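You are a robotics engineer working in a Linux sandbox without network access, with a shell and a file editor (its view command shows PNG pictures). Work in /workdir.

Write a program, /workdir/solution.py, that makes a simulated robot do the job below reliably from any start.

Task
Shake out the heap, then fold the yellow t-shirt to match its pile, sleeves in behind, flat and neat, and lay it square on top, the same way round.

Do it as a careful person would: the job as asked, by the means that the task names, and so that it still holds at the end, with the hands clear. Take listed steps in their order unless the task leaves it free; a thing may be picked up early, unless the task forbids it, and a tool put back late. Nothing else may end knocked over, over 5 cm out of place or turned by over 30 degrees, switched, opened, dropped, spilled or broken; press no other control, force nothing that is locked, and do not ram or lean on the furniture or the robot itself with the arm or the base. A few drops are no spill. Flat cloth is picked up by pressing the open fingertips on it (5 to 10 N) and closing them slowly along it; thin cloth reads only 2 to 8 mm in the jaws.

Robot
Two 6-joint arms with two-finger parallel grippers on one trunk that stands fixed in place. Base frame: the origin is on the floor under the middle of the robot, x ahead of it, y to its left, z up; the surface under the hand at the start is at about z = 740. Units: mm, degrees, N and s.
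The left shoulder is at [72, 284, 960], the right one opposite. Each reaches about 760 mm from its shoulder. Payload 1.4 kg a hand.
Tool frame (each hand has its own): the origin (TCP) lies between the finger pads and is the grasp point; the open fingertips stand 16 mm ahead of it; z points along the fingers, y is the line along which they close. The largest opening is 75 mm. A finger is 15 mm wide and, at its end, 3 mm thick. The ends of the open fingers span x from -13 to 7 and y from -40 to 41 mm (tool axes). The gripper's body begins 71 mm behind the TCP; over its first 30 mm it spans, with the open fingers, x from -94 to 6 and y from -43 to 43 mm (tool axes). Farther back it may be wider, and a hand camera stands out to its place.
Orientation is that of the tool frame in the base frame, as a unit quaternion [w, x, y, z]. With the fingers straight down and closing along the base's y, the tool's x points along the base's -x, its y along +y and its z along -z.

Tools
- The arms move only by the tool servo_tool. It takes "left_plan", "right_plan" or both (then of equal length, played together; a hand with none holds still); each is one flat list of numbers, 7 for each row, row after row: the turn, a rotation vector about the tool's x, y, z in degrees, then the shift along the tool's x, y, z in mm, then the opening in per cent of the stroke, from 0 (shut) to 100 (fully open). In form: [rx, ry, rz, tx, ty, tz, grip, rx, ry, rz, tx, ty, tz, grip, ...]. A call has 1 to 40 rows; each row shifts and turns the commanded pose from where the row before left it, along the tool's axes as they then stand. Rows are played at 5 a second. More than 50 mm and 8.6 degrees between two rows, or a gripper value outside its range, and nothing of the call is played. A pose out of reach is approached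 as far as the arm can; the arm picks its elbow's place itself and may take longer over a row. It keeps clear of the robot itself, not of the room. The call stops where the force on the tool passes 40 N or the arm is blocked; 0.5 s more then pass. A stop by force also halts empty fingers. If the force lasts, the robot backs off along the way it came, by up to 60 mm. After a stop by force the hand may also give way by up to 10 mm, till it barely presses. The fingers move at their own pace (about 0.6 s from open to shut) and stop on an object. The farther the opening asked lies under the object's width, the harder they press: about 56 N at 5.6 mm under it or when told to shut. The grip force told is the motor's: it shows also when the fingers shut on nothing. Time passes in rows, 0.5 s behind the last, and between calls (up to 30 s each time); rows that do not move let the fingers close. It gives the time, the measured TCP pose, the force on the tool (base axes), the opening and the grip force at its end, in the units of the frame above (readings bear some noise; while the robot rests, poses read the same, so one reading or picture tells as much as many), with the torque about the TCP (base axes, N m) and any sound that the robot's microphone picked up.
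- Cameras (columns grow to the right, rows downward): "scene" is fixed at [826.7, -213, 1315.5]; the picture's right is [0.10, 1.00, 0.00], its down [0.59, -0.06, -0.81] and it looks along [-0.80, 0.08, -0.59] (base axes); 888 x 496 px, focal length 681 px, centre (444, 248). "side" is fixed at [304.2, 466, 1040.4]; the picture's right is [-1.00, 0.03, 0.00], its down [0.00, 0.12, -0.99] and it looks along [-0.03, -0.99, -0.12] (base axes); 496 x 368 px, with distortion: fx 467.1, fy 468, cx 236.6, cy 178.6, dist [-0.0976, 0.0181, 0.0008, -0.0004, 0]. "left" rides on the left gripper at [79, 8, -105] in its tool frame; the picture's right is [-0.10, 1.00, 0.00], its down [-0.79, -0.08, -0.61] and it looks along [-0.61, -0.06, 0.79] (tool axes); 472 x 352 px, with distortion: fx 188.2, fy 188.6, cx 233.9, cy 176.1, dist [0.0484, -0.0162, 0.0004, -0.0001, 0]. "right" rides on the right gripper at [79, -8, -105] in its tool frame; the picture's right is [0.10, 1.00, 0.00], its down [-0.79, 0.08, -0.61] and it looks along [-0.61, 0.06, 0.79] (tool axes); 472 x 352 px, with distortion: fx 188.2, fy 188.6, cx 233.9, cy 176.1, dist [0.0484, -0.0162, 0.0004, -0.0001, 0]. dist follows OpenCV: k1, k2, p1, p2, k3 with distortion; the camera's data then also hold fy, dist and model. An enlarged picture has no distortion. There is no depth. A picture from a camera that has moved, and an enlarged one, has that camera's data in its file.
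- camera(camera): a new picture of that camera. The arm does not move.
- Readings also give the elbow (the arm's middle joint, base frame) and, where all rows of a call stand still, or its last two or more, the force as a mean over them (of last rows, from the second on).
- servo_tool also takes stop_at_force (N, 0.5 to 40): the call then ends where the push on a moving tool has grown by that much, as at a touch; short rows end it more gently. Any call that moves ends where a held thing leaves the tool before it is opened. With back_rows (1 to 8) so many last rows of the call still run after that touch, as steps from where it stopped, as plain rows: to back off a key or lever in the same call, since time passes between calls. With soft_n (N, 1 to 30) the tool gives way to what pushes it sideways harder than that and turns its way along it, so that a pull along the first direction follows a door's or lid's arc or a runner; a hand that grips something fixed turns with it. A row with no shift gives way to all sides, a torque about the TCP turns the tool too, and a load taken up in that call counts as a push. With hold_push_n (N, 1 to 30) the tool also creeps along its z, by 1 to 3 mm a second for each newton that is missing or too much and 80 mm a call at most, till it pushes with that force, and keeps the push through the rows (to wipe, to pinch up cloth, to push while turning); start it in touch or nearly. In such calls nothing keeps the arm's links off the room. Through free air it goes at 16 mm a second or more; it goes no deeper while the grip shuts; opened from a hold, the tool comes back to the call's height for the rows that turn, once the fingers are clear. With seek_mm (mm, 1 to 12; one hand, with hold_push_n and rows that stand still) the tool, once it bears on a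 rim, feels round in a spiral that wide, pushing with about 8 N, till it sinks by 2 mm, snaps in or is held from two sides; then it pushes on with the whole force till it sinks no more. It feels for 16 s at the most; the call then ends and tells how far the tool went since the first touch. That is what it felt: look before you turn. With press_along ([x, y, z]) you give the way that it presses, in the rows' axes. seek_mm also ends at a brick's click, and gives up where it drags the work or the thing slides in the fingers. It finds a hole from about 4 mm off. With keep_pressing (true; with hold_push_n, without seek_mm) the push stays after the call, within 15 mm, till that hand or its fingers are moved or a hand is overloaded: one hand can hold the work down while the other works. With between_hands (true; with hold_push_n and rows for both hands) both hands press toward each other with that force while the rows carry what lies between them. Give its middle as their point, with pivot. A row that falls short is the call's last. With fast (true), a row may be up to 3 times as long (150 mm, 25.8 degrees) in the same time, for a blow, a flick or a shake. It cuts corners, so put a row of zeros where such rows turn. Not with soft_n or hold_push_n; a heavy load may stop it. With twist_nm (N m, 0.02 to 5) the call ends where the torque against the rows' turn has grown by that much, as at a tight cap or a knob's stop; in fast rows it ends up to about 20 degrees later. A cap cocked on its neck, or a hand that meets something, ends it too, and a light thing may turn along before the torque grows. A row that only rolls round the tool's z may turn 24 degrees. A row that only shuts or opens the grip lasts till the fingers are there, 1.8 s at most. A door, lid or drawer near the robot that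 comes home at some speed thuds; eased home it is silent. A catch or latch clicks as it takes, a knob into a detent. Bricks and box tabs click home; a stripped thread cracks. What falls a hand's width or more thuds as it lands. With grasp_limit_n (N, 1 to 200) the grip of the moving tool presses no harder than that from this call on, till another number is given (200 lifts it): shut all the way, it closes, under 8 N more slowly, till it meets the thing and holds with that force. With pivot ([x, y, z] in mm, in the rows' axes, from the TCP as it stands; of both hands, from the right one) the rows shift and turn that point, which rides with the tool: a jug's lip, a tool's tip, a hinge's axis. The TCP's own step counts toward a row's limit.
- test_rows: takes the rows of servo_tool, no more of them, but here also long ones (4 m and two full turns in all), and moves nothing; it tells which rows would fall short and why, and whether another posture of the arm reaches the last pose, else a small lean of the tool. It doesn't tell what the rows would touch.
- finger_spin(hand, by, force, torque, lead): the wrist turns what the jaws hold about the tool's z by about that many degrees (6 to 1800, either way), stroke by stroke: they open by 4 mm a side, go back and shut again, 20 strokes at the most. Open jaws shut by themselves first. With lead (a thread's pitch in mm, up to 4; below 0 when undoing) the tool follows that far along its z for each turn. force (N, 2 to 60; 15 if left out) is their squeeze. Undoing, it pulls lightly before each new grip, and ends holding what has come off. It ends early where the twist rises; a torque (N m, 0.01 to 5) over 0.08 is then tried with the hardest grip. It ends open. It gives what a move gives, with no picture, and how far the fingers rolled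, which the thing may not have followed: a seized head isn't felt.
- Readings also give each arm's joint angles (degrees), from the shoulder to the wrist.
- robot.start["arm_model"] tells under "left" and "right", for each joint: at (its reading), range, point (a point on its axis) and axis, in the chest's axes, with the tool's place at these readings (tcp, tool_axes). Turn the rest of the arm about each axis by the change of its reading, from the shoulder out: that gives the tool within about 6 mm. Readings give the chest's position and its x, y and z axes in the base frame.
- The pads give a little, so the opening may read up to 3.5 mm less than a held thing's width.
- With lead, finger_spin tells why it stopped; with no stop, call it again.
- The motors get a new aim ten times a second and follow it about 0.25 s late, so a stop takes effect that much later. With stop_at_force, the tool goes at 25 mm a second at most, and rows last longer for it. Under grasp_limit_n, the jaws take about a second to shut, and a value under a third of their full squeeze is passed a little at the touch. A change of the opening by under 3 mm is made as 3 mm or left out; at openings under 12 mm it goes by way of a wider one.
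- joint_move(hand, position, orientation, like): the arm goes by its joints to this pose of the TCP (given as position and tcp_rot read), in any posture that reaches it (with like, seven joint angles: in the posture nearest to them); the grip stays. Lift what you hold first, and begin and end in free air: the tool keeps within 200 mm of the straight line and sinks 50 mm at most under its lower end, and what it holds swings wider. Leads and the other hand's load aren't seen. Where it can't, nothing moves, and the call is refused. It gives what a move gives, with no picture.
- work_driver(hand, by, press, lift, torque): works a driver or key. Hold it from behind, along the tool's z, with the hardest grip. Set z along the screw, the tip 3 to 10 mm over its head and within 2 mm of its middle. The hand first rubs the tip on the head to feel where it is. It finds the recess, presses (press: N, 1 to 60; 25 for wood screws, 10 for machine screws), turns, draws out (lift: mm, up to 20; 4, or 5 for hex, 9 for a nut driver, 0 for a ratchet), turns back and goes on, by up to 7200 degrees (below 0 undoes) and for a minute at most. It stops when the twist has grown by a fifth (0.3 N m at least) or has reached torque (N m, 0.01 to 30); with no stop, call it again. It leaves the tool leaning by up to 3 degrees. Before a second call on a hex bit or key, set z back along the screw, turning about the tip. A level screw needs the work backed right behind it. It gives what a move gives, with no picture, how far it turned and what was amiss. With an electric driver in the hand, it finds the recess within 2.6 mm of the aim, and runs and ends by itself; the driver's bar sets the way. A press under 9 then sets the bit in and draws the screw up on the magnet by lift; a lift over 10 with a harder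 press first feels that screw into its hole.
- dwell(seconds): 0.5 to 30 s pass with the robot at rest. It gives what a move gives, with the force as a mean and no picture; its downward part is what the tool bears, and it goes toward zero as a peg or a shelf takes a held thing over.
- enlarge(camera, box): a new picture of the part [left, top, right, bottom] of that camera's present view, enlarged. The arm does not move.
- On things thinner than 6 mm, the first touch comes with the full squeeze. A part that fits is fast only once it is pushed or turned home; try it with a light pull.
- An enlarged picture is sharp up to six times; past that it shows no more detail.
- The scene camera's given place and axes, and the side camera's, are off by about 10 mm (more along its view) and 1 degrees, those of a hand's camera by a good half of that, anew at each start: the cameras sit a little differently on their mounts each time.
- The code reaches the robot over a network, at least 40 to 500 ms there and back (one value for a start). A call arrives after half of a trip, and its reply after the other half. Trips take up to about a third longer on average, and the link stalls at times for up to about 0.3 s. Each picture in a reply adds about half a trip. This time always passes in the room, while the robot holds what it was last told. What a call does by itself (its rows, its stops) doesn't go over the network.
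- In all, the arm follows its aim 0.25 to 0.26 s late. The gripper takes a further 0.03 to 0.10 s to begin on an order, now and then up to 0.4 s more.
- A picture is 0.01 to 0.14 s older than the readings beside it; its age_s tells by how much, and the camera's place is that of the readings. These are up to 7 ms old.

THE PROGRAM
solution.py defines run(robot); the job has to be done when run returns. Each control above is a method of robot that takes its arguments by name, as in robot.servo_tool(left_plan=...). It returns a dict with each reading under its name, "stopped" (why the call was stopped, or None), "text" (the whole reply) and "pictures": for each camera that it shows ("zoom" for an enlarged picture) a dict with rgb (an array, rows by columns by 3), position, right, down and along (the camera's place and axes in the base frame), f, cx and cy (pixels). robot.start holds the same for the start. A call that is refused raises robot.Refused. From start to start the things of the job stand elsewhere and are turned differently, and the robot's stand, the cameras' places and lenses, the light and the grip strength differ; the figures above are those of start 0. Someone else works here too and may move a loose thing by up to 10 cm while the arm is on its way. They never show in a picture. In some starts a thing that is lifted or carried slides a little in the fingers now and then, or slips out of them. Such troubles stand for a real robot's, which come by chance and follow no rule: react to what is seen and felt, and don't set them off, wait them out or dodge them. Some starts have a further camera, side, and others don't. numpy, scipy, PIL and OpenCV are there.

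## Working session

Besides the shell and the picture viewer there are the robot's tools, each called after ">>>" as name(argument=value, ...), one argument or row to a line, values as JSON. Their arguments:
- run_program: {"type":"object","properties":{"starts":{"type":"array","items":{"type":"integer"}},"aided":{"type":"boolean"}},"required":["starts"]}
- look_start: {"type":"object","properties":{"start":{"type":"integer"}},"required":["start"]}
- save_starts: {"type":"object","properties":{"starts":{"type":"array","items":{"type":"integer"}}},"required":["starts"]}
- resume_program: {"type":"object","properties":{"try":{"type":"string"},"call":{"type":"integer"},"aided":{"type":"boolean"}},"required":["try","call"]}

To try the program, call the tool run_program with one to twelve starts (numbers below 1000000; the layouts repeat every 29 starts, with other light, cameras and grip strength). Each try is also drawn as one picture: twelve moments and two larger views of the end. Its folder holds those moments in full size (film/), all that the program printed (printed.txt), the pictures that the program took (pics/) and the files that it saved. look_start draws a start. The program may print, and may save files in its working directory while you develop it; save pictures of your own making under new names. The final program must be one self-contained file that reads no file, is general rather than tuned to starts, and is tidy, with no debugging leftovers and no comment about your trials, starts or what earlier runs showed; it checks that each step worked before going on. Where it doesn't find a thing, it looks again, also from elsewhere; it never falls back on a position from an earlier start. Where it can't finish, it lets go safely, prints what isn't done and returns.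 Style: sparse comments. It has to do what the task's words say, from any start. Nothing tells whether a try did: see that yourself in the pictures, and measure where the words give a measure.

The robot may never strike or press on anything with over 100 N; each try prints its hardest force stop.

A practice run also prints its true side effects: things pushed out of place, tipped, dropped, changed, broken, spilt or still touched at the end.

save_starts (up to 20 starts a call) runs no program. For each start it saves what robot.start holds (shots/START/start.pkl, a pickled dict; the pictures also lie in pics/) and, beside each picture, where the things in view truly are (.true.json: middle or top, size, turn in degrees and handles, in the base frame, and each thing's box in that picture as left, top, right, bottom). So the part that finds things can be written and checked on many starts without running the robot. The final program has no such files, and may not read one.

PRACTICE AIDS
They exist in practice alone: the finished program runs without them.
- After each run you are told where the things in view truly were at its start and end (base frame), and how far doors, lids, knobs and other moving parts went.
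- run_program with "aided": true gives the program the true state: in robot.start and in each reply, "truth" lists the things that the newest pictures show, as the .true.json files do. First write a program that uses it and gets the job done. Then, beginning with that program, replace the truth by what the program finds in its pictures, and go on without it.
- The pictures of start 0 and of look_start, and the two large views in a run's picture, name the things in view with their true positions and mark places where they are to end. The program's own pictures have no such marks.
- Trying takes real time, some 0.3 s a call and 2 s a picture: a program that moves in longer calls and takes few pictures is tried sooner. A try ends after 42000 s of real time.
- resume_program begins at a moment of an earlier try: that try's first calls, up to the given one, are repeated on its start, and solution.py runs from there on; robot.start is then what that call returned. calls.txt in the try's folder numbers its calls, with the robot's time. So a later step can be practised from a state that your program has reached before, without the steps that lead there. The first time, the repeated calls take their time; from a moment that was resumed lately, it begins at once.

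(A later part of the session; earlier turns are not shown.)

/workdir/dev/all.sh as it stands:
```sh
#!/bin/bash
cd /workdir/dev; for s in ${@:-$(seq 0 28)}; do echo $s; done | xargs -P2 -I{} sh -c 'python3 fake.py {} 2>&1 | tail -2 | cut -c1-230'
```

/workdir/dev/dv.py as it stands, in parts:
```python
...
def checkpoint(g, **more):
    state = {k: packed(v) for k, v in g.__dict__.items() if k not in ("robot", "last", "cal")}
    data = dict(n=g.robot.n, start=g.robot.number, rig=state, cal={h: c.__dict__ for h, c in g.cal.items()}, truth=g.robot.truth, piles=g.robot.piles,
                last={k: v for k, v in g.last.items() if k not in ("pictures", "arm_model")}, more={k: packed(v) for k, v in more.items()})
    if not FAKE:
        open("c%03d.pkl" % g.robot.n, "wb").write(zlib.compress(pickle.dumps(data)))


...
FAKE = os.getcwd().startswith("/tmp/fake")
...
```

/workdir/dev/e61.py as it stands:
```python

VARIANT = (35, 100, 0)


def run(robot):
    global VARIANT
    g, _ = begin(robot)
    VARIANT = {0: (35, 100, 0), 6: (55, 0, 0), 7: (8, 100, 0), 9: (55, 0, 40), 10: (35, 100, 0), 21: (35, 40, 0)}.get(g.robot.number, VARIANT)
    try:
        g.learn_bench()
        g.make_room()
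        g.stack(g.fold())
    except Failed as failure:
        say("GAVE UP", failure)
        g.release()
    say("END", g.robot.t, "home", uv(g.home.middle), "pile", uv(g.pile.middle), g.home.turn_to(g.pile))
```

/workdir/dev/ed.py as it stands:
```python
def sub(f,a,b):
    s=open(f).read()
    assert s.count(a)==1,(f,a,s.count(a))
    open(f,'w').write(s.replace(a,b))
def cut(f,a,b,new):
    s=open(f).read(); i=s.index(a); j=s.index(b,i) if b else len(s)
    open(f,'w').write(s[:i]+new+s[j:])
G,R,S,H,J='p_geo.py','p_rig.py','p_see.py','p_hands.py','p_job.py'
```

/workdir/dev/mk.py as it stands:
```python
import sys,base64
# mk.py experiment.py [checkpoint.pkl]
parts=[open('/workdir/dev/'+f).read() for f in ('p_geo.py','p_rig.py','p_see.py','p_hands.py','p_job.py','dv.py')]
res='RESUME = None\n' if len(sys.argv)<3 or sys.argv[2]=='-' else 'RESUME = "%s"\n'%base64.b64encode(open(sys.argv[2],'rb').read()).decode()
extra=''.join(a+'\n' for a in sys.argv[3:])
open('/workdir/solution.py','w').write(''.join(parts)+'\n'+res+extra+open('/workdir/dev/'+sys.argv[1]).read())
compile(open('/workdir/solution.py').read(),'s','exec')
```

```bash
cd /workdir/dev && cat p_hands.py
```

```text
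# ---------------------------------------------------------------- handling cloth

def tool_axes(closing, tilt=(0.0, 0.0)):
    """Fingers down and closing along a heading, then tilted by a horizontal vector of degrees."""
    return turned(np.r_[-left_of(tilt), 0]) @ rot(UP, closing - 90) @ rot(Y, 180)


Grip = namedtuple("Grip", "xy normal scoop tolerance turn", defaults=(0, 30.0, 0.0))
Bite = namedtuple("Bite", "p R opening shift scoop")


class Hands(Rig):
    shift, level = {}, 40.0

    def level_poses(self, hand, p, closings):
        """Poses at p with both fingertips level, for each closing heading and tilt, and how awkward each one is."""
        closing, tilt = (a.ravel() for a in np.meshgrid(closings, np.arange(-64, 65, 4.0), indexing="ij"))
        R = rot(UP, closing - 90) @ rot(Y, 180 - tilt)
        p = p + np.outer(7.5 * np.abs(np.sin(np.radians(tilt))), UP)
        roll = inverse(hand, p, R)[0][5]
        good = reachable(hand, p, R, self.front) & (slack(hand, p - 20 * UP, R) > 3) & (slack(hand, p + 50 * UP, R) > 3) & (abs(roll) < 104)
        cost = (tilt / 35) ** 2 + (roll / 200) ** 2 + (np.maximum(BEAM + 70 - (p + R @ BULK[0])[:, 0], 0) / 30) ** 2
        return p, R, closing, roll, np.where(good, cost, np.inf)

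    def pinch_axes(self, hand, grip, beside):
        """A level pose that closes along the grip's normal or near it, with room to turn and clear of the other hand."""
        p, R, closing, roll, cost = self.level_poses(hand, at(grip.xy), heading(grip.normal) + np.arange(0, 360, 7.5))
        cost += (wrap(closing - heading(grip.normal), 180) / grip.tolerance) ** 2 + (np.maximum(abs(roll - grip.turn) - 105, 0) / 30) ** 2
        for k in np.argsort(cost)[:np.isfinite(cost).sum()]:
            if not beside or gap({**beside, hand: (p[k], R[k])}) > CLEARANCE + 22:
                return p[k], R[k]
        raise OutOfReach("the cloth lies out of reach")

    def bite(self, p, R, normal, scoop, deeper):
        """How to close on the cloth. The inner fingertip stays and pins it; in a scoop the outer one starts on the table beyond its edge."""
        way = R[:2, 1] * np.sign(R[:2, 1] @ normal + 1e-6)
        if not scoop:
            return Bite(p - np.r_[normal * deeper, 0], R, 30.0, -way * 13 * min(1.0, 2 * way @ normal), False)
        steps = np.arange(0, 56, 2.0)
        rims = [steps[np.r_[sample(grown(self.mask, 4), p[:2] + side * np.outer(steps[:-1], way)) < 0.5, True].argmax()] for side in (1, -1)]
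        if sum(rims) <= 60:
            return Bite(p + np.r_[way * (rims[0] - rims[1]) / 2 - normal * deeper, 0], R, sum(rims) + 10, np.zeros(2), True)
        way, outer, inner = way * np.sign(rims[1] - rims[0] + 1), min(*rims, 32) + 4 - deeper, scoop + deeper
        tilted = rot(np.r_[left_of(way), 0], 8 - deeper / 2) @ R
        return Bite(p + np.r_[way * (outer - inner) / 2, 3], tilted, outer + inner, -way * (outer + inner - 5) / 2, True)

    def approach(self, poses, grips, above):
        paths = {}
        for h, (p, stance) in poses.items():
            now = self.target(h)[0]
            paths[h] = [(np.r_[now[:2], max(now[2], p[2] + 90)], None, None), (p + 90 * UP, stance, grips[h]), (p + above * UP, None, None)]
        self.go(speed=75, turn=16, **paths)

    def aim(self, hand, p, height):
        """The command that brings the hovering hand over p, by its own camera and its tracking error."""
        shift, agreement = misplacement(self.view(hand), self.mask, p[:2], height)
        lag, self.shift[hand] = self.position(hand) - self.target(hand)[0], shift
        self.note("aim", hand, shift, agreement, lag)
        if agreement < 0.6:
            raise Failed("the cloth is not where it was seen")
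        return p + np.r_[shift - lag[:2], 0]

    def depth(self, hand, p, extra):
        """How far below a surface the hand is commanded so as to press on it: the arm is softer the farther it reaches."""
        return np.interp(np.linalg.norm((p - BASE[hand])[:2]), [220, 350, 700], [4, 9 + extra, 24 + extra])

    def pressing(self, hand, p, depth):
        """The command that presses at p; a stretched arm would slide outward."""
        out = (p - BASE[hand])[:2]
        return p - np.r_[unit(out) * min(19, depth * np.interp(np.linalg.norm(out), [420, 560, 700], [0.1, 0.5, 0.62])), depth]

    def press(self, points, extra=0.0):
        """Sets the fingertips down until the soft arm gives way, and tells how deep each hand is then commanded."""
        depth = {h: self.depth(h, p, extra) for h, p in points.items()}
        paths = {h: [(p + 8 * UP, None, None), (self.pressing(h, p, depth[h]), None, None, 3)] for h, p in points.items()}
        for _ in range(4):
            self.go(speed=18, **paths)
            short = [h for h in points if self.position(h)[2] - self.target(h)[0][2] < 11 and self.force(h)[2] < 12]
            if not short:
                break
            depth.update({h: 1.2 * depth[h] + 4 for h in short})
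            paths = {h: [(self.pressing(h, p, depth[h]), None, None, 2)] for h, p in points.items()}
        return depth

    def pinch(self, **grips):
        """Takes the cloth at its edge; a hand that misses bites deeper, and at last with both fingertips on it."""
        chosen = {}
        for h, grip in grips.items():
            chosen[h] = self.pinch_axes(h, grip, chosen)
        empty = list(grips)
        for deeper in (0, 7, 12):
            self.close_on({h: self.bite(*chosen[h], unit(grips[h].normal), grips[h].scoop * (deeper < 10), deeper) for h in empty})
            empty = [h for h in grips if self.opening(h) < 1.5]
            if not empty:
                return
        raise Failed("the fingers did not catch the cloth")

    def close_on(self, bites):
        width = {h: b.opening / 0.75 for h, b in bites.items()}
        meet = {h: np.r_[b.shift, 0] for h, b in bites.items()}
        self.approach({h: (b.p, stance_of(h, b.p, b.R)) for h, b in bites.items()}, width, 34)
        points = {h: self.aim(h, b.p, 8 if b.scoop else 3) for h, b in bites.items()}
        depth = self.press(points, 3)
        self.note("pressed", *points)
        lead = {h: b.scoop * abs(left_of((b.p - BASE[h])[:2]) @ unit(b.shift) / 600) ** 2 for h, b in bites.items()}
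        steps = ((0.35, 0.6, 0), (0.7, 1, 2), (1, 0.8, 0), (1, 0.3, 3))
        self.go(**{h: [(self.pressing(h, p + meet[h] * (k + ahead * lead[h]), depth[h] + sink), None, width[h] * max(0, 1 - 1.2 * k))
                       for k, ahead, sink in steps] for h, p in points.items()})
        self.note("closed", *points)
        self.go(**{h: [(p + meet[h] + 12 * UP, None, 0)] for h, p in points.items()})
        self.note("pinched", *points)

    def holding(self, *hands):
        return all(self.opening(h) > 0.6 for h in hands)

    def tilted(self, hand, p, tilt, turn=0.0):
        """The stance at p that keeps the present closing heading, turned, and tilts the fingers."""
        return stance_of(hand, p, tool_axes(self.closing(hand) + turn, tilt))

    def let_go(self, width=36, **away):
        """Opens a little and draws the fingers off, each hand its given way, and up."""
        steps = ((2, 0, 0.6), (4, 1, 1), (12, 6, 1), (24, 22, 1), (36, 70, 1))
        self.go(**{h: [(self.target(h)[0] + np.r_[way * a, b], None, width * c) for a, b, c in steps] for h, way in away.items()})

    def closing(self, hand):
        R = axes_of(hand, *self.target(hand))
        upright = turned(np.degrees(np.arccos(-R[2, 2])) * unit(np.cross(R[:, 2], -UP))) @ R
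        return heading(upright[:2, 1])

    def upright(self, hand, p, closing, most=20):
        """A stance with the fingers down; the left hand leans away from the right arm when it comes near."""
        stance = stance_of(hand, p, tool_axes(closing))
        if hand == "right":
            return stance
        return 30, np.interp(p[:2] @ self.along, [-40, 100], [-25, 0]), np.clip(stance[2], -30, most)

    def pair(self, points, turn=0.0):
        """Poses for both hands close together, leaning apart as far as they must."""
        inward = unit((points["left"] - points["right"])[:2])
        for lean in range(0, 40, 4):
            stances = {"left": np.add(self.upright("left", points["left"], self.closing("left") + turn, 100), (lean, 0, 0)),
                       "right": self.tilted("right", points["right"], inward * lean, turn)}
            poses = {h: within_reach(h, points[h], stances[h], self.front) for h in BASE}
            if gap({h: (p, axes_of(h, p, stance)) for h, (p, stance) in poses.items()}) > CLEARANCE + 16:
                break
        return {h: (*pose, None) for h, pose in poses.items()}

    def take_line(self):
        """Notes how far apart the hands hold the cloth and how they stand to the line between them."""
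        line = (self.position("right") - self.position("left"))[:2]
        self.apart = np.linalg.norm(line)
        self.twist = {h: self.closing(h) - heading(line) for h in BASE}

    def line(self, middle, height, across):
        """Both hands holding the cloth along across, which points from the left hand to the right."""
        points = {h: at(middle + side * across * self.apart / 2, height) for h, side in zip(BASE, (-1, 1))}
        return {h: (p, self.upright(h, p, heading(across) + self.twist[h]), None) for h, p in points.items()}

    def both(self, rows):
        return {h: [row[h] for row in rows] for h in BASE}

    def stretch(self, middle, height, across, step):
        """Draws the hands apart until the cloth holds them back."""
        while self.apart < 520:
            self.apart += step
            self.go(**self.both([self.line(middle, height, across)]))
            span = np.linalg.norm(self.position("left") - self.position("right"))
            self.note("stretch", self.apart, span)
            if np.linalg.norm(self.target("left")[0] - self.target("right")[0]) > span + 16 or not self.holding(*BASE):
                self.apart = span + 2
                break

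    def clear_left(self):
        p = self.target("left")[0]
        self.go(speed=90, turn=18, left=[(0.5 * (p + PARKED["left"]) + 30 * UP, (25, 0, 0), None), (PARKED["left"], (10, 0, 0), 100)])

    def turn_over(self, outward, goal, arch):
        """Carries the edge in the right hand over to goal in an arch, turning the hand as the cloth turns."""
        start = self.position("right")[:2]
        turn = np.clip(-2 * wrap(self.closing("right") - heading(outward), 180), -60, 60)
        height = arch * np.linalg.norm(goal - start) / 2
        points = [at(start + (goal - start) * (1 - np.cos(a)) / 2, 13 + max(0, height - 10) * np.sin(a)) for a in np.radians([40, 70, 100, 130, 160, 180])]
        self.go(speed=35, turn=14, right=[(p, self.tilted("right", p, outward * 40 * k, turn * k), None) for p, k in zip(points, (0.1, 0.3, 0.55, 0.8, 1, 1))])
        self.note("folded", "right")
        self.let_go(right=-outward)

    def slide(self, start, goal, closing, turn, height=4.0, extra=3.0):
        """Presses the open fingertips on cloth and slides it over the table, turning it."""
        closings = np.arange(0, 360, 5.0)
        steps = [self.level_poses("right", at(start + (goal - start) * k, height), closings + turn * k) for k in np.linspace(0, 1, 7)]
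        costs = np.array([cost.reshape(len(closings), -1) for *_, cost in steps])
        rolls = np.take_along_axis(np.array([step[3] for step in steps]).reshape(costs.shape), costs.argmin(2)[..., None], 2)[..., 0]
        totals = costs.min(2).sum(0) + (wrap(closings - closing, 180) / 15) ** 2 + np.where(np.abs(np.diff(rolls, axis=0)).max(0) > 90, np.inf, 0)
        if np.isinf(totals.min()):
            raise OutOfReach("the cloth cannot be slid that far")
        picks = totals.argmin() * costs.shape[2] + costs[:, totals.argmin()].argmin(1)
        poses = [(p[k], stance_of("right", p[k], R[k])) for (p, R, *_), k in zip(steps, picks)]
        self.approach({"right": poses[0]}, {"right": 100}, 30)
        lag = np.r_[(self.position("right") - self.target("right")[0])[:2], 0]
        depth = self.press({"right": poses[0][0] - lag}, extra)["right"]
        self.note("pressed", "right")
        depths = depth * np.array([self.depth("right", p, extra) for p, _ in poses]) / self.depth("right", poses[0][0], extra)
        self.go(speed=22, turn=8, right=[(self.pressing("right", p, d), stance, None) for (p, stance), d in zip(poses[1:], depths[1:])])
        self.go(right=[(self.target("right")[0] + np.r_[goal - self.position("right")[:2], 0], None, None)])
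        self.note("slid", "right")
        self.go(right=[(at(goal, height + 15), None, None), (at(goal, height + 90), None, None)])

    def twist(self, xy, turn):
        """Turns a heap round with the fingers stuck into it."""
        height, grip, lift = VARIANT
        self.rise("right")
        self.go(right=[(at(xy, 150), (0, 0, turn / 2), 100)])
        self.go(speed=35, right=[(at(xy, height), None, None)])
        self.go(right=[(None, None, grip, 3), (at(xy, height + lift), None, None)])
        self.note("in heap", "right")
        self.go(speed=35, right=[(None, (0, 0, -turn / 2), None), (at(xy, height), None, None), (None, None, max(grip, 70), 2), (at(xy, 160), None, None)])

    def rise(self, *hands):
        low = [h for h in hands if self.target(h)[0][2] < TABLE + 110]
        if low:
            self.go(**{h: [(at(self.target(h)[0], 150), None, None)] for h in low})

    def draw(self, start, goal):
        """Draws the pile by the flat of a finger, pressing hard enough for all its shirts to come along, and feels its height."""
        out = start - BASE["right"][:2]
        p, way = at(start - unit(out) * np.clip(np.linalg.norm(out) - 705, 5, 50), self.level), np.r_[goal - start, 0]
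        self.rise("right")
        self.go(right=[(p + 80 * UP, (58, 0, 90), 0), (p + 20 * UP, None, None)])
        self.press({"right": p}, 34)
        self.note("on pile", "right")
        end = self.position("right") + way + 6 * UP
        self.go(speed=16, right=[(self.target("right")[0] + way, None, None)])
        self.go(speed=16, right=[(self.target("right")[0] + (end - self.position("right")) * [1, 1, 0], None, None)])
        self.note("drawn", "right")
        self.go(right=[(end + 12 * UP, None, None), (end + 110 * UP, (30, 0, 45), 100)])
        self.level = end[2] - TABLE

    def shunt(self, points):
        """Pushes along the table with the shut fingertips, through points with the way they face, and backs off."""
        roll = np.copysign(90, np.mean([wrap(heading(facing) - radial("right", xy)) for xy, facing in points]))

        def pose(xy, facing, short, height):
            reach = np.linalg.norm(xy - BASE["right"][:2])
            side = np.interp(reach, [520, 680], [26, 3]) * np.sin(np.radians(heading(facing) - radial("right", xy)))
            return at(xy - short * facing, height), (np.interp(reach, [450, 700], [32, 58]), side, roll), 0

        self.rise("right")
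        self.go(right=[pose(*points[0], 50, 130), pose(*points[0], 42, 36)])
        self.go(speed=16, right=[pose(*points[0], 38, 13)])
        lag = self.position("right") - self.target("right")[0]
        self.note("behind", "right")
        points = [(xy - lag[:2], facing) for xy, facing in points]
        self.go(speed=14, turn=5, right=[pose(*point, 0, 5 - lag[2]) for point in points])
        self.note("pushed", "right")
        self.go(right=[pose(*points[-1], 40, 14), pose(*points[-1], 70, 60), pose(*points[-1], 90, 150)])

    def survey(self, xy, near=-190, far=170):
        """Views from above of the table around xy."""
        head, radius = radial("right", xy), np.linalg.norm(xy - BASE["right"][:2])
        radii = np.clip(np.linspace(radius + near + 30, radius + far - 110, 3 if far - near > 300 else 2), 220, 500)
        self.rise("right")
        return [self.look("right", polar("right", head, r, 1000), (0, 0, 0)) for r in radii]

    def inspect(self, xy):
        """Two views of a small thing, from its left and from its right."""
        distance = np.linalg.norm(xy - BASE["right"][:2])
        radius, spread = np.clip(distance - 70, 240, 510), np.degrees(85 / distance)
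        lean = np.interp(distance, [580, 760], [0, 22])
        self.rise("right")
        return [self.look("right", polar("right", radial("right", xy) + side * spread, radius, 1000), (lean, 0, 0)) for side in (-1, 1)]

    def note(self, *what):
        pass
```

```bash
cd /workdir/dev && python3 - <<'E'
from ed import *
sub('dv.py','if k not in ("robot", "last", "cal")}','if k not in ("robot", "last", "cal", "views")}')
sub('dv.py','''    if not FAKE:
        open("c%03d.pkl" % g.robot.n, "wb").write(zlib.compress(pickle.dumps(data)))''','''    data = pickle.dumps(data)
    if not FAKE:
        open("c%03d.pkl" % g.robot.n, "wb").write(zlib.compress(data))''')
E
python3 mk.py e61.py && ./all.sh 0 3
```

```text
start 0 ['END 306.3999999999999 home [473. 642.] pile [466. 637.] -7.803493499755859'] pushes 3 slides 1
start 3 ['END 304.19999999999993 home [510. 547.] pile [510. 546.] -0.3174285888671875'] pushes 4 slides 1
```

>>> run_program(
  starts=[0,6,7,9,10,21,1,2,3,5,4,8],
  aided=true,
)

```text
start 0: the program ran to its end; ended at 272 s after 193 calls; force stops 0; side effects: none; picture: runs/055_start0/film.png
truly, at the start (base frame, mm): yellow t-shirt middle [401.0, -243.0, 773.0], its own corners (two of the hem, then the upper outer ends) [[326.0, -189.0, 750.0], [365.0, -263.0, 741.0], [410.0, -346.0, 745.0], [432.0, -153.0, 741.0]], the middle of its top edge [488.0, -274.0, 745.0], 21% lying open; steel pot middle [198.0, -467.0, 768.0], turned 135.0 degrees; brass sieve middle [136.0, -508.0, 764.0], turned 135.0 degrees; splash ring middle [98.0, -567.0, 747.0], turned 135.0 degrees; washer lid middle [19.0, -589.0, 750.0], turned 135.0 degrees; wooden caddy middle [251.0, -675.0, 756.0], turned -135.0 degrees
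truly, at the end (base frame, mm): yellow t-shirt middle [435.0, -430.0, 748.0], its own corners (two of the hem, then the upper outer ends) [[268.0, -339.0, 761.0], [385.0, -554.0, 745.0], [522.0, -530.0, 759.0], [519.0, -213.0, 741.0]], the middle of its top edge [592.0, -433.0, 742.0], 69% lying open; steel pot middle [198.0, -467.0, 768.0], turned 135.0 degrees; brass sieve middle [136.0, -508.0, 764.0], turned 135.0 degrees; splash ring middle [98.0, -567.0, 747.0], turned 135.0 degrees; door middle [475.0, 546.0, 999.0], turned to 0.0 degrees (shut 0.0, open 100.0); wooden caddy middle [251.0, -675.0, 756.0], turned -135.0 degrees; washer lid middle [19.0, -589.0, 750.0], turned 135.0 degrees
truly, parts that move: door turns from 0 (shut) to 100 (open) degrees: 0 at the start, 0 to 0 on the way, 0 at the end; door lever turns from 0 (shut) to 40 (open) degrees: -0 at the start, -0 to -0 on the way, -0 at the end

start 6: the program ran to its end; ended at 553 s after 325 calls; force stops 2, the hardest at 42 N; side effects: tee pile was pushed out of place; picture: runs/055_start6/film.png
truly, at the start (base frame, mm): yellow t-shirt middle [436.0, -279.0, 773.0], its own corners (two of the hem, then the upper outer ends) [[361.0, -224.0, 750.0], [400.0, -298.0, 741.0], [445.0, -381.0, 745.0], [468.0, -188.0, 741.0]], the middle of its top edge [524.0, -309.0, 745.0], 21% lying open; steel pot middle [233.0, -502.0, 768.0], turned 135.0 degrees; brass sieve middle [171.0, -543.0, 764.0], turned 135.0 degrees; splash ring middle [133.0, -602.0, 747.0], turned 135.0 degrees
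truly, at the end (base frame, mm): yellow t-shirt middle [367.0, -410.0, 754.0], its own corners (two of the hem, then the upper outer ends) [[338.0, -463.0, 746.0], [288.0, -392.0, 748.0], [394.0, -410.0, 751.0], [358.0, -465.0, 752.0]], the middle of its top edge [316.0, -421.0, 770.0], 28% lying open; steel pot middle [233.0, -502.0, 768.0], turned 135.0 degrees; brass sieve middle [171.0, -543.0, 764.0], turned 135.0 degrees; door middle [511.0, 511.0, 999.0], turned to 0.0 degrees (shut 0.0, open 100.0); splash ring middle [133.0, -602.0, 747.0], turned 135.0 degrees; folded yellow t-shirt middle [547.0, -262.0, 770.0], turned -138.0 degrees; folded yellow t-shirt middle [534.0, -258.0, 750.0], turned -137.0 degrees; door lever middle [715.0, 306.0, 1021.0], turned to -0.0 degrees (shut 0.0, open 40.0); wooden caddy middle [286.0, -711.0, 756.0], turned -135.0 degrees; washer lid middle [54.0, -624.0, 750.0], turned 135.0 degrees
truly, parts that move: door turns from 0 (shut) to 100 (open) degrees: 0 at the start, 0 to 0 on the way, 0 at the end; door lever turns from 0 (shut) to 40 (open) degrees: -0 at the start, -0 to -0 on the way, -0 at the end

start 7: the program crashed; ended at 145 s after 107 calls; force stops 0; side effects: none; picture: runs/055_start7/film.png
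truly, at the start (base frame, mm): yellow t-shirt middle [401.0, -243.0, 773.0], its own corners (two of the hem, then the upper outer ends) [[326.0, -189.0, 750.0], [365.0, -263.0, 741.0], [410.0, -346.0, 745.0], [432.0, -153.0, 741.0]], the middle of its top edge [488.0, -274.0, 745.0], 21% lying open; steel pot middle [198.0, -467.0, 768.0], turned 135.0 degrees; brass sieve middle [136.0, -508.0, 764.0], turned 135.0 degrees; splash ring middle [98.0, -567.0, 747.0], turned 135.0 degrees; washer lid middle [19.0, -589.0, 750.0], turned 135.0 degrees
truly, at the end (base frame, mm): yellow t-shirt middle [582.0, -412.0, 768.0], its own corners (two of the hem, then the upper outer ends) [[643.0, -441.0, 742.0], [662.0, -280.0, 749.0], [560.0, -416.0, 741.0], [614.0, -474.0, 741.0]], the middle of its top edge [637.0, -390.0, 755.0], 25% lying open; door middle [475.0, 546.0, 999.0], turned to 0.0 degrees (shut 0.0, open 100.0); door lever middle [679.0, 342.0, 1021.0], turned to -0.0 degrees (shut 0.0, open 40.0); folded yellow t-shirt middle [784.0, -112.0, 770.0], turned -161.0 degrees; folded yellow t-shirt middle [783.0, -102.0, 750.0], turned -164.0 degrees
truly, parts that move: door turns from 0 (shut) to 100 (open) degrees: 0 at the start, 0 to 0 on the way, 0 at the end; door lever turns from 0 (shut) to 40 (open) degrees: -0 at the start, -0 to -0 on the way, -0 at the end
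Traceback (most recent call last):
  File "solution.py", line 1542, in run
    g.stack(g.fold())
            ~~~~~~^^
  File "solution.py", line 1315, in fold
    shape = self.flatten()
  File "solution.py", line 1230, in flatten
    self.attempt(self.lay_again, shape, tries)
    ~~~~~~~~~~~~^^^^^^^^^^^^^^^^^^^^^^^^^^^^^^
  File "solution.py", line 1103, in attempt
    step(*arguments)
    ~~~~^^^^^^^^^^^^
  File "solution.py", line 1212, in lay_again
    self.open_heap((1, -1, 0)[tries % 3])
    ~~~~~~~~~~~~~~^^^^^^^^^^^^^^^^^^^^^^^
  File "solution.py", line 1196, in open_heap
    self.turn_heap()
    ~~~~~~~~~~~~~~^^
  File "solution.py", line 1192, in turn_heap
    self.twist(self.middle, turn)
    ~~~~~~~~~~^^^^^^^^^^^^^^^^^^^
TypeError: 'dict' object is not callable

start 9: the program ran to its end; ended at 278 s after 165 calls; force stops 0; side effects: none; picture: runs/055_start9/film.png
truly, at the start (base frame, mm): yellow t-shirt middle [401.0, -243.0, 773.0], its own corners (two of the hem, then the upper outer ends) [[326.0, -189.0, 750.0], [365.0, -263.0, 741.0], [410.0, -346.0, 745.0], [432.0, -153.0, 741.0]], the middle of its top edge [488.0, -274.0, 745.0], 21% lying open; steel pot middle [198.0, -467.0, 768.0], turned 135.0 degrees; brass sieve middle [136.0, -508.0, 764.0], turned 135.0 degrees; splash ring middle [98.0, -567.0, 747.0], turned 135.0 degrees; washer lid middle [19.0, -589.0, 750.0], turned 135.0 degrees
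truly, at the end (base frame, mm): yellow t-shirt middle [449.0, -406.0, 745.0], its own corners (two of the hem, then the upper outer ends) [[643.0, -385.0, 741.0], [507.0, -188.0, 742.0], [231.0, -310.0, 753.0], [548.0, -606.0, 747.0]], the middle of its top edge [328.0, -531.0, 742.0], 92% lying open; steel pot middle [198.0, -467.0, 768.0], turned 135.0 degrees; brass sieve middle [136.0, -508.0, 764.0], turned 135.0 degrees; splash ring middle [98.0, -567.0, 747.0], turned 135.0 degrees; door middle [475.0, 546.0, 999.0], turned to 0.0 degrees (shut 0.0, open 100.0); wooden caddy middle [251.0, -675.0, 756.0], turned -135.0 degrees; door lever middle [679.0, 342.0, 1021.0], turned to -0.0 degrees (shut 0.0, open 40.0); washer lid middle [19.0, -589.0, 750.0], turned 135.0 degrees
truly, parts that move: door turns from 0 (shut) to 100 (open) degrees: 0 at the start, 0 to 0 on the way, 0 at the end; door lever turns from 0 (shut) to 40 (open) degrees: -0 at the start, -0 to -0 on the way, -0 at the end

start 10: the program ran to its end; ended at 292 s after 195 calls; force stops 0; side effects: none; picture: runs/055_start10/film.png
truly, at the start (base frame, mm): yellow t-shirt middle [401.0, -314.0, 773.0], its own corners (two of the hem, then the upper outer ends) [[326.0, -260.0, 750.0], [365.0, -333.0, 741.0], [410.0, -416.0, 745.0], [432.0, -223.0, 741.0]], the middle of its top edge [488.0, -345.0, 745.0], 21% lying open; steel pot middle [198.0, -537.0, 768.0], turned 135.0 degrees
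truly, at the end (base frame, mm): yellow t-shirt middle [469.0, -454.0, 747.0], its own corners (two of the hem, then the upper outer ends) [[514.0, -230.0, 742.0], [647.0, -421.0, 742.0], [546.0, -596.0, 743.0], [287.0, -343.0, 747.0]], the middle of its top edge [421.0, -544.0, 746.0], 79% lying open; steel pot middle [198.0, -537.0, 768.0], turned 135.0 degrees; door middle [475.0, 475.0, 999.0], turned to 0.0 degrees (shut 0.0, open 100.0); brass sieve middle [136.0, -578.0, 764.0], turned 135.0 degrees; door lever middle [679.0, 271.0, 1021.0], turned to -0.0 degrees (shut 0.0, open 40.0); splash ring middle [98.0, -638.0, 747.0], turned 135.0 degrees; wooden caddy middle [251.0, -746.0, 756.0], turned -135.0 degrees; washer lid middle [19.0, -660.0, 750.0], turned 135.0 degrees
truly, parts that move: door turns from 0 (shut) to 100 (open) degrees: 0 at the start, 0 to 0 on the way, 0 at the end; door lever turns from 0 (shut) to 40 (open) degrees: -0 at the start, -0 to -0 on the way, -0 at the end

start 21: the program ran to its end; ended at 452 s after 333 calls; force stops 1, the hardest at 40 N; side effects: tee pile was pushed out of place; picture: runs/055_start21/film.png
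truly, at the start (base frame, mm): yellow t-shirt middle [365.0, -349.0, 773.0], its own corners (two of the hem, then the upper outer ends) [[290.0, -295.0, 750.0], [330.0, -369.0, 741.0], [375.0, -452.0, 745.0], [397.0, -259.0, 741.0]], the middle of its top edge [453.0, -380.0, 745.0], 21% lying open; door middle [440.0, 440.0, 999.0], turned to 0.0 degrees (shut 0.0, open 100.0); steel pot middle [163.0, -573.0, 768.0], turned 135.0 degrees; door lever middle [644.0, 236.0, 1021.0], turned to -0.0 degrees (shut 0.0, open 40.0); brass sieve middle [100.0, -614.0, 764.0], turned 135.0 degrees
truly, at the end (base frame, mm): yellow t-shirt middle [738.0, -213.0, 789.0], its own corners (two of the hem, then the upper outer ends) [[775.0, -253.0, 775.0], [737.0, -270.0, 778.0], [645.0, -219.0, 792.0], [789.0, -228.0, 788.0]], the middle of its top edge [779.0, -302.0, 752.0], 30% lying open; door middle [440.0, 440.0, 999.0], turned to 0.0 degrees (shut 0.0, open 100.0); folded yellow t-shirt middle [711.0, -157.0, 770.0], turned -149.0 degrees; door lever middle [644.0, 236.0, 1021.0], turned to -0.0 degrees (shut 0.0, open 40.0); folded yellow t-shirt middle [718.0, -209.0, 750.0], turned -153.0 degrees
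truly, parts that move: door turns from 0 (shut) to 100 (open) degrees: 0 at the start, 0 to 0 on the way, 0 at the end; door lever turns from 0 (shut) to 40 (open) degrees: -0 at the start, -0 to -0 on the way, -0 at the end

start 1: the program ran to its end; ended at 271 s after 169 calls; force stops 0; side effects: none; picture: runs/055_start1/film.png
truly, at the start (base frame, mm): yellow t-shirt middle [434.0, -209.0, 773.0], its own corners (two of the hem, then the upper outer ends) [[509.0, -264.0, 750.0], [469.0, -190.0, 741.0], [424.0, -107.0, 745.0], [402.0, -300.0, 741.0]], the middle of its top edge [346.0, -178.0, 745.0], 21% lying open; steel pot middle [233.0, -431.0, 768.0], turned 135.0 degrees; brass sieve middle [171.0, -472.0, 764.0], turned 135.0 degrees; splash ring middle [133.0, -532.0, 747.0], turned 135.0 degrees; wooden caddy middle [286.0, -640.0, 756.0], turned -135.0 degrees; washer lid middle [54.0, -554.0, 750.0], turned 135.0 degrees
truly, at the end (base frame, mm): yellow t-shirt middle [440.0, -394.0, 747.0], its own corners (two of the hem, then the upper outer ends) [[627.0, -407.0, 742.0], [489.0, -177.0, 742.0], [253.0, -275.0, 746.0], [496.0, -561.0, 741.0]], the middle of its top edge [383.0, -467.0, 753.0], 79% lying open; steel pot middle [233.0, -431.0, 768.0], turned 135.0 degrees; brass sieve middle [171.0, -472.0, 764.0], turned 135.0 degrees; splash ring middle [133.0, -532.0, 747.0], turned 135.0 degrees; wooden caddy middle [269.0, -650.0, 756.0], turned -137.0 degrees; washer lid middle [54.0, -554.0, 750.0], turned 135.0 degrees; door middle [511.0, 581.0, 999.0], turned to 0.0 degrees (shut 0.0, open 100.0); door lever middle [715.0, 377.0, 1021.0], turned to -0.0 degrees (shut 0.0, open 40.0)
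truly, parts that move: door turns from 0 (shut) to 100 (open) degrees: 0 at the start, 0 to 0 on the way, 0 at the end; door lever turns from 0 (shut) to 40 (open) degrees: -0 at the start, -0 to -0 on the way, -0 at the end

start 2: the program ran to its end; ended at 248 s after 170 calls; force stops 0; side effects: tee pile was pushed out of place; picture: runs/055_start2/film.png
truly, at the start (base frame, mm): yellow t-shirt middle [398.0, -315.0, 773.0], its own corners (two of the hem, then the upper outer ends) [[473.0, -370.0, 750.0], [434.0, -296.0, 741.0], [389.0, -213.0, 745.0], [367.0, -406.0, 741.0]], the middle of its top edge [311.0, -285.0, 745.0], 21% lying open; steel pot middle [198.0, -537.0, 768.0], turned 135.0 degrees; brass sieve middle [136.0, -578.0, 764.0], turned 135.0 degrees; splash ring middle [98.0, -638.0, 747.0], turned 135.0 degrees; wooden caddy middle [251.0, -746.0, 756.0], turned -135.0 degrees; washer lid middle [19.0, -660.0, 750.0], turned 135.0 degrees
truly, at the end (base frame, mm): yellow t-shirt middle [473.0, -415.0, 747.0], its own corners (two of the hem, then the upper outer ends) [[403.0, -587.0, 768.0], [309.0, -352.0, 746.0], [536.0, -233.0, 757.0], [612.0, -528.0, 775.0]], the middle of its top edge [634.0, -358.0, 745.0], 75% lying open; steel pot middle [198.0, -537.0, 768.0], turned 135.0 degrees; door middle [475.0, 475.0, 999.0], turned to 0.0 degrees (shut 0.0, open 100.0); brass sieve middle [136.0, -578.0, 764.0], turned 135.0 degrees; splash ring middle [98.0, -638.0, 747.0], turned 135.0 degrees; wooden caddy middle [251.0, -746.0, 756.0], turned -135.0 degrees
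truly, parts that move: door turns from 0 (shut) to 100 (open) degrees: 0 at the start, 0 to 0 on the way, 0 at the end; door lever turns from 0 (shut) to 40 (open) degrees: -0 at the start, -0 to -0 on the way, -0 at the end

start 3: the program ran to its end; ended at 410 s after 298 calls; force stops 0; side effects: none; picture: runs/055_start3/film.png
truly, at the start (base frame, mm): yellow t-shirt middle [398.0, -245.0, 773.0], its own corners (two of the hem, then the upper outer ends) [[473.0, -299.0, 750.0], [434.0, -225.0, 741.0], [389.0, -142.0, 745.0], [367.0, -335.0, 741.0]], the middle of its top edge [311.0, -214.0, 745.0], 21% lying open; steel pot middle [198.0, -467.0, 768.0], turned 135.0 degrees; door middle [475.0, 546.0, 999.0], turned to 0.0 degrees (shut 0.0, open 100.0); brass sieve middle [136.0, -508.0, 764.0], turned 135.0 degrees; door lever middle [679.0, 342.0, 1021.0], turned to -0.0 degrees (shut 0.0, open 40.0); splash ring middle [98.0, -567.0, 747.0], turned 135.0 degrees; washer lid middle [19.0, -589.0, 750.0], turned 135.0 degrees; wooden caddy middle [251.0, -675.0, 756.0], turned -135.0 degrees
truly, at the end (base frame, mm): yellow t-shirt middle [760.0, -66.0, 783.0], its own corners (two of the hem, then the upper outer ends) [[830.0, -88.0, 746.0], [765.0, -102.0, 770.0], [732.0, -126.0, 790.0], [781.0, -58.0, 788.0]], the middle of its top edge [807.0, -122.0, 745.0], 27% lying open; folded yellow t-shirt middle [710.0, 3.0, 770.0], turned -139.0 degrees; folded yellow t-shirt middle [710.0, -12.0, 750.0], turned -145.0 degrees; door middle [475.0, 546.0, 999.0], turned to 0.0 degrees (shut 0.0, open 100.0); door lever middle [679.0, 342.0, 1021.0], turned to -0.0 degrees (shut 0.0, open 40.0)
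truly, parts that move: door turns from 0 (shut) to 100 (open) degrees: 0 at the start, 0 to 0 on the way, 0 at the end; door lever turns from 0 (shut) to 40 (open) degrees: -0 at the start, -0 to -0 on the way, -0 at the end

start 5: the program ran to its end; ended at 438 s after 300 calls; force stops 0; side effects: tee pile was pushed out of place; picture: runs/055_start5/film.png
truly, at the start (base frame, mm): yellow t-shirt middle [434.0, -351.0, 773.0], its own corners (two of the hem, then the upper outer ends) [[509.0, -405.0, 750.0], [469.0, -331.0, 741.0], [424.0, -248.0, 745.0], [402.0, -441.0, 741.0]], the middle of its top edge [346.0, -320.0, 745.0], 21% lying open; door middle [511.0, 440.0, 999.0], turned to 0.0 degrees (shut 0.0, open 100.0); steel pot middle [233.0, -573.0, 768.0], turned 135.0 degrees; brass sieve middle [171.0, -614.0, 764.0], turned 135.0 degrees; splash ring middle [133.0, -673.0, 747.0], turned 135.0 degrees; door lever middle [715.0, 236.0, 1021.0], turned to -0.0 degrees (shut 0.0, open 40.0); washer lid middle [54.0, -695.0, 750.0], turned 135.0 degrees
truly, at the end (base frame, mm): yellow t-shirt middle [811.0, -170.0, 783.0], its own corners (two of the hem, then the upper outer ends) [[869.0, -180.0, 773.0], [806.0, -207.0, 774.0], [788.0, -209.0, 792.0], [854.0, -193.0, 769.0]], the middle of its top edge [856.0, -246.0, 742.0], 32% lying open; door middle [511.0, 440.0, 999.0], turned to 0.0 degrees (shut 0.0, open 100.0); folded yellow t-shirt middle [771.0, -98.0, 770.0], turned -149.0 degrees; folded yellow t-shirt middle [787.0, -130.0, 750.0], turned -150.0 degrees; door lever middle [715.0, 236.0, 1021.0], turned to -0.0 degrees (shut 0.0, open 40.0)
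truly, parts that move: door turns from 0 (shut) to 100 (open) degrees: 0 at the start, 0 to 0 on the way, 0 at the end; door lever turns from 0 (shut) to 40 (open) degrees: -0 at the start, -0 to -0 on the way, -0 at the end

start 4: the program ran to its end; ended at 191 s after 129 calls; force stops 0; side effects: none; picture: runs/055_start4/film.png
truly, at the start (base frame, mm): yellow t-shirt middle [398.0, -245.0, 773.0], its own corners (two of the hem, then the upper outer ends) [[473.0, -299.0, 750.0], [434.0, -225.0, 741.0], [389.0, -142.0, 745.0], [367.0, -335.0, 741.0]], the middle of its top edge [311.0, -214.0, 745.0], 21% lying open; steel pot middle [198.0, -467.0, 768.0], turned 135.0 degrees; brass sieve middle [136.0, -508.0, 764.0], turned 135.0 degrees; splash ring middle [98.0, -567.0, 747.0], turned 135.0 degrees; washer lid middle [19.0, -589.0, 750.0], turned 135.0 degrees; wooden caddy middle [251.0, -675.0, 756.0], turned -135.0 degrees
truly, at the end (base frame, mm): yellow t-shirt middle [427.0, -401.0, 745.0], its own corners (two of the hem, then the upper outer ends) [[653.0, -360.0, 741.0], [459.0, -168.0, 749.0], [221.0, -379.0, 752.0], [529.0, -589.0, 741.0]], the middle of its top edge [311.0, -533.0, 742.0], 91% lying open; steel pot middle [198.0, -467.0, 768.0], turned 135.0 degrees; brass sieve middle [136.0, -508.0, 764.0], turned 135.0 degrees; splash ring middle [98.0, -567.0, 747.0], turned 135.0 degrees; door middle [475.0, 546.0, 999.0], turned to 0.0 degrees (shut 0.0, open 100.0); door lever middle [679.0, 342.0, 1021.0], turned to -0.0 degrees (shut 0.0, open 40.0); wooden caddy middle [251.0, -675.0, 756.0], turned -135.0 degrees; washer lid middle [19.0, -589.0, 750.0], turned 135.0 degrees
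truly, parts that move: door turns from 0 (shut) to 100 (open) degrees: 0 at the start, 0 to 0 on the way, 0 at the end; door lever turns from 0 (shut) to 40 (open) degrees: -0 at the start, -0 to -0 on the way, -0 at the end

start 8: the program ran to its end; ended at 204 s after 146 calls; force stops 0; side effects: none; picture: runs/055_start8/film.png
truly, at the start (base frame, mm): yellow t-shirt middle [434.0, -209.0, 773.0], its own corners (two of the hem, then the upper outer ends) [[509.0, -264.0, 750.0], [469.0, -190.0, 741.0], [424.0, -107.0, 745.0], [402.0, -300.0, 741.0]], the middle of its top edge [346.0, -178.0, 745.0], 21% lying open; steel pot middle [233.0, -431.0, 768.0], turned 135.0 degrees; brass sieve middle [171.0, -472.0, 764.0], turned 135.0 degrees; splash ring middle [133.0, -532.0, 747.0], turned 135.0 degrees
truly, at the end (base frame, mm): yellow t-shirt middle [463.0, -372.0, 745.0], its own corners (two of the hem, then the upper outer ends) [[636.0, -332.0, 742.0], [491.0, -137.0, 742.0], [242.0, -328.0, 753.0], [569.0, -557.0, 742.0]], the middle of its top edge [351.0, -504.0, 742.0], 89% lying open; steel pot middle [233.0, -431.0, 768.0], turned 135.0 degrees; brass sieve middle [171.0, -472.0, 764.0], turned 135.0 degrees; splash ring middle [133.0, -532.0, 747.0], turned 135.0 degrees; wooden caddy middle [282.0, -644.0, 756.0], turned -135.0 degrees; washer lid middle [54.0, -554.0, 750.0], turned 135.0 degrees; door middle [511.0, 581.0, 999.0], turned to 0.0 degrees (shut 0.0, open 100.0)
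truly, parts that move: door turns from 0 (shut) to 100 (open) degrees: 0 at the start, 0 to 0 on the way, 0 at the end; door lever turns from 0 (shut) to 40 (open) degrees: -0 at the start, -0 to -0 on the way, -0 at the end
```

```bash
cd /workdir/runs; for s in 0 6 7 9 10 21 1 2 3 5 4 8; do echo "--- $s"; grep -E "FAILED|GAVE|END|fit|heap|!!" 055_start$s/log.txt | cut -c1-150; done
```

```text
--- 0
    fit 15.87 88.6 20.0 0.22 False [ 14. 413.] [97. 24.]
    heap 0 180
in heap  #56 t=82.7 r uv [ 99. 446. 780.] err [4. 3. 6.] F [-0. -0.  1.] open 75.0 st [-0. -0. 90.]
    heap 0 180
in heap  #66 t=98.9 r uv [103. 456. 779.] err [3. 4. 4.] F [-0.  0. -1.] open 75.0 st [-0. -0. 90.]
    heap 0 180
in heap  #76 t=115.2 r uv [ 86. 465. 779.] err [2. 4. 5.] F [ 0. -0.  0.] open 75.0 st [-0. -0. 90.]
    fit 11.58 101.82 8.35 0.79 True [291. 549.] [-100.   -7.]
    fit 13.36 205.83 17.89 0.78 True [146. 476.] [-82.  58.]
   !! call 138 left hand out of reach, approached as far as the arm can: row 3 (row 3: the arm would meet the other arm; short by 17.0 mm and 0.0 degr
   !! call 138 the right forearm leant on something, up to 7 N
    FAILED a pose was out of reach
    fit 13.73 201.22 17.89 0.79 True [199. 469.] [-82.  58.]
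   !! call 159 right hand out of reach, approached as far as the arm can: row 5 (row 5: the arm can't take that pose from this posture; short by 12.0 
    FAILED a pose was out of reach
    fit 12.69 0.0 8.0 0.52 False [-146.  406.] [94. 34.]
GAVE UP the shirt could not be laid out flat
END 271.7 home [464. 644.] pile [464. 644.] 0.0
--- 6
    fit 15.85 86.9 20.0 0.23 False [ 21. 455.] [97. 23.]
    heap 0 180
in heap  #56 t=105.8 r uv [108. 486. 799.] err [3. 0. 5.] F [0. 0. 0.] open 6.4 st [-0.  0. 90.]
    heap 77 75.25
in heap  #66 t=130.1 r uv [124. 487. 798.] err [2. 2. 4.] F [ 0. -1.  0.] open 5.0 st [-0.  0. 38.]
    heap 94 46.31
in heap  #76 t=155.4 r uv [115. 486. 799.] err [2. 0. 5.] F [-0.  0.  0.] open 6.2 st [-0.  0. 23.]
    fit 10.14 0.0 5.45 0.69 False [-211.  521.] [96. 29.]
    fit 4.81 218.52 4.94 1.03 False [236. 668.] [-94. -34.]
   !! call 244 servo_tool stopped: stopped in row 12 (right hand): the force on the tool passed its limit at 42 N (the readings are from after the sto
    FAILED stopped in row 12 (right hand): the force on the tool passed its limit at 42 N (the readings are from after the stop); the commanded pose i
   !! call 268 servo_tool stopped: stopped in row 15 (right hand): the force on the tool passed its limit at 40 N (the readings are from after the sto
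    FAILED stopped in row 15 (right hand): the force on the tool passed its limit at 40 N (the readings are from after the stop); the commanded pose i
GAVE UP the arms would come too close
END 553.3 home [425. 654.] pile [192. 550.] 12.426702499389648
--- 7
    fit 15.87 87.04 20.0 0.22 False [ 36. 425.] [97. 24.]
    heap 0 180
in heap  #56 t=75.0 r uv [120. 459. 756.] err [4. 5. 8.] F [-0.  1.  2.] open 75.0 st [ 0. -0. 90.]
    heap 0 180
in heap  #66 t=90.8 r uv [136. 470. 755.] err [4. 2. 7.] F [-1.  0.  4.] open 75.0 st [ 0. -0. 90.]
    heap 0 180
in heap  #76 t=106.7 r uv [142. 480. 757.] err [3. 2. 9.] F [-0.  0.  1.] open 75.0 st [ 0. -0. 90.]
   !! call 95 servo_tool stopped: stopped in row 1 (left hand): the held thing left the tool; the commanded pose is now the measured one
    FAILED stopped in row 1 (left hand): the held thing left the tool; the commanded pose is now the measured one
    fit 14.92 0.0 13.46 0.29 False [-65. 876.] [ 93. -36.]
    heap 0 180
--- 9
    fit 15.85 86.56 20.0 0.22 False [ 40. 431.] [97. 23.]
    heap 0 180
in heap  #56 t=98.0 r uv [120. 459. 830.] err [-1. -3. -5.] F [-0.  1. -1.] open 6.2 st [ 0. -0. 90.]
    heap 108 73.42
in heap  #66 t=126.8 r uv [117. 461. 826.] err [-4. -1. -9.] F [ 0.  0. -2.] open 7.3 st [ 0. -0. 37.]
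    heap 49 40.41
in heap  #76 t=144.4 r uv [123. 457. 827.] err [-1. -2. -7.] F [-2. -0. -1.] open 4.6 st [ 0. -0. 20.]
   !! call 103 left hand out of reach, approached as far as the arm can: row 14 (row 14: the arm would meet the robot's body; short by 9.0 mm and 1.0 
    FAILED a pose was out of reach
    fit 8.91 192.58 3.07 0.73 False [-74. 529.] [100.  10.]
    fit 10.25 214.07 14.74 0.86 False [213. 667.] [-93. -36.]
    fit 6.25 212.87 3.32 0.96 True [-157.  591.] [100.   8.]
GAVE UP face up
END 278.1 home [482. 645.] pile [482. 645.] 0.0
--- 10
    fit 15.89 88.71 20.0 0.22 False [-19. 478.] [97. 22.]
    heap 0 180
in heap  #64 t=98.2 r uv [ 65. 509. 780.] err [3. 4. 5.] F [ 0. -1.  1.] open 74.9 st [-0. -0. 90.]
    heap 15 180
in heap  #74 t=115.4 r uv [ 67. 515. 780.] err [1. 1. 5.] F [ 0. -1.  2.] open 74.9 st [-0. -0. 90.]
    heap 0 180
in heap  #84 t=132.4 r uv [ 49. 520. 780.] err [2. 2. 5.] F [ 0. -1. -1.] open 74.9 st [-0. -0. 90.]
    fit 11.89 120.08 9.06 0.78 True [-136.  670.] [ 89. -46.]
    fit 10.42 55.81 5.81 0.7 False [-97. 393.] [77. 63.]
    fit 11.93 61.85 7.64 0.68 False [-50. 373.] [79. 61.]
    fit 9.36 222.19 12.86 0.95 True [213. 706.] [-91. -42.]
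GAVE UP the shirt could not be laid out flat
END 292.2 home [392. 588.] pile [432. 588.] -4.128631591796875
--- 21
    fit 15.85 82.62 20.0 0.22 False [-69. 474.] [97. 25.]
    heap 0 180
in heap  #64 t=93.0 r uv [ 12. 508. 779.] err [2. 5. 4.] F [-0. -0.  1.] open 30.3 st [-0. -0. 90.]
    heap 71 74.36
in heap  #74 t=109.4 r uv [ 24. 507. 779.] err [3. 4. 4.] F [0. 0. 1.] open 27.9 st [-0. -0. 37.]
    heap 52 50.86
in heap  #84 t=128.0 r uv [  5. 502. 776.] err [1. 2. 1.] F [1. 1. 0.] open 30.6 st [-0. -0. 25.]
    fit 9.59 0.0 3.76 0.67 False [-204.  541.] [98. 19.]
    fit 3.39 181.78 2.86 0.97 False [267. 691.] [-96. -29.]
   !! call 304 servo_tool stopped: stopped in row 8 (right hand): the force on the tool passed its limit at 40 N (the readings are from after the stop
    FAILED stopped in row 8 (right hand): the force on the tool passed its limit at 40 N (the readings are from after the stop); the commanded pose is
END 451.7 home [334. 653.] pile [393. 643.] -20.18897247314453
--- 1
    fit 15.83 89.0 20.0 0.22 True [ 85. 428.] [94. 34.]
    heap 183 20.24
    fit 8.91 16.14 3.22 0.69 False [-181.  525.] [98. 20.]
    fit 9.38 215.48 13.67 0.91 False [244. 631.] [-95. -31.]
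    fit 8.12 209.23 3.51 0.84 False [-163.  587.] [100.   3.]
    fit 8.87 158.9 13.07 0.88 False [259. 643.] [-95. -32.]
GAVE UP the shirt could not be laid out flat
END 271.0 home [481. 612.] pile [481. 612.] 0.0
--- 2
    fit 16.62 61.95 20.0 0.22 True [121. 563.] [-95. -32.]
    heap 176 21.3
    fit 9.25 49.48 3.53 0.7 False [-178.  521.] [98. 19.]
    fit 9.18 220.89 13.45 0.94 False [228. 676.] [-96. -29.]
    fit 9.8 215.25 4.51 0.9 True [-186.  589.] [99. 14.]
    fit 10.54 196.18 5.79 0.79 True [-176.  550.] [99. 16.]
GAVE UP the shirt could not be laid out flat
END 247.7 home [367. 607.] pile [448. 614.] 9.687999725341797
--- 3
    fit 16.65 57.43 20.0 0.22 True [188. 540.] [-94. -33.]
    heap 171 21.51
    fit 9.52 171.74 3.77 0.69 False [-157.  570.] [100.   9.]
    fit 5.09 173.39 4.91 0.98 False [254. 620.] [-98. -22.]
END 410.2 home [510. 551.] pile [514. 544.] -13.647411346435575
--- 5
    fit 16.7 53.47 20.0 0.22 True [133. 625.] [-94. -33.]
    heap 139 21.22
    fit 9.08 34.73 3.23 0.69 False [-208.  580.] [99. 14.]
    fit 5.17 182.35 4.4 0.98 False [262. 627.] [-99. -15.]
END 437.7 home [456. 588.] pile [484. 642.] -21.63088607788086
--- 4
    fit 16.32 32.07 20.0 0.22 True [191. 386.] [-99.  12.]
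    heap 187 21.19
    fit 9.43 39.67 4.19 0.7 False [-166.  510.] [97. 22.]
    fit 8.88 188.57 12.44 0.9 False [217. 661.] [-92. -40.]
    fit 5.14 178.67 3.83 0.95 True [-173.  593.] [100.  -6.]
GAVE UP face up
END 190.9 home [472. 584.] pile [472. 584.] 0.0
--- 8
    fit 16.69 56.85 20.0 0.22 True [236. 530.] [-95. -32.]
    heap 193 20.9
   !! call 84 left hand out of reach, approached as far as the arm can: row 14 (row 14: the arm would meet the robot's body; short by 7.0 mm and 1.0 d
    FAILED a pose was out of reach
    fit 9.34 169.44 3.5 0.7 False [-47. 530.] [100.   0.]
    fit 9.16 187.05 12.81 0.86 False [233. 685.] [-89. -45.]
    fit 6.75 187.87 6.57 0.94 True [-120.  606.] [100.  -8.]
GAVE UP face up
END 203.9 home [506. 525.] pile [506. 525.] 0.0
```

```bash
cd /workdir/dev; cat mo.py; ls ../runs/055_start1/*.pkl | xargs -n1 basename | tr '\n' ' '; python3 mo.py '055_start1/v*shirt,055_start2/v*shirt,055_start4/v*shirt,055_start8/v*shirt' 5 2.4
```

```text
from ld import *
# mo.py 'glob,glob' cols scale [u0 u1 v0 v1]
fs=[f for p in sys.argv[1].split(',') for f in sorted(glob.glob('/workdir/runs/'+p+'*.pkl'))]
kw=dict(zip(('u0','u1','v0','v1'),map(int,sys.argv[4:])))
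sheet([drawn(f,s=float(sys.argv[3]),**kw) for f in fs],int(sys.argv[2]),'a')
c053.pkl c078.pkl c101.pkl c125.pkl c148.pkl v043_cal.pkl v047_find.pkl v053_shirt.pkl v078_shirt.pkl v101_shirt.pkl v125_shirt.pkl v148_shirt.pkl 
```

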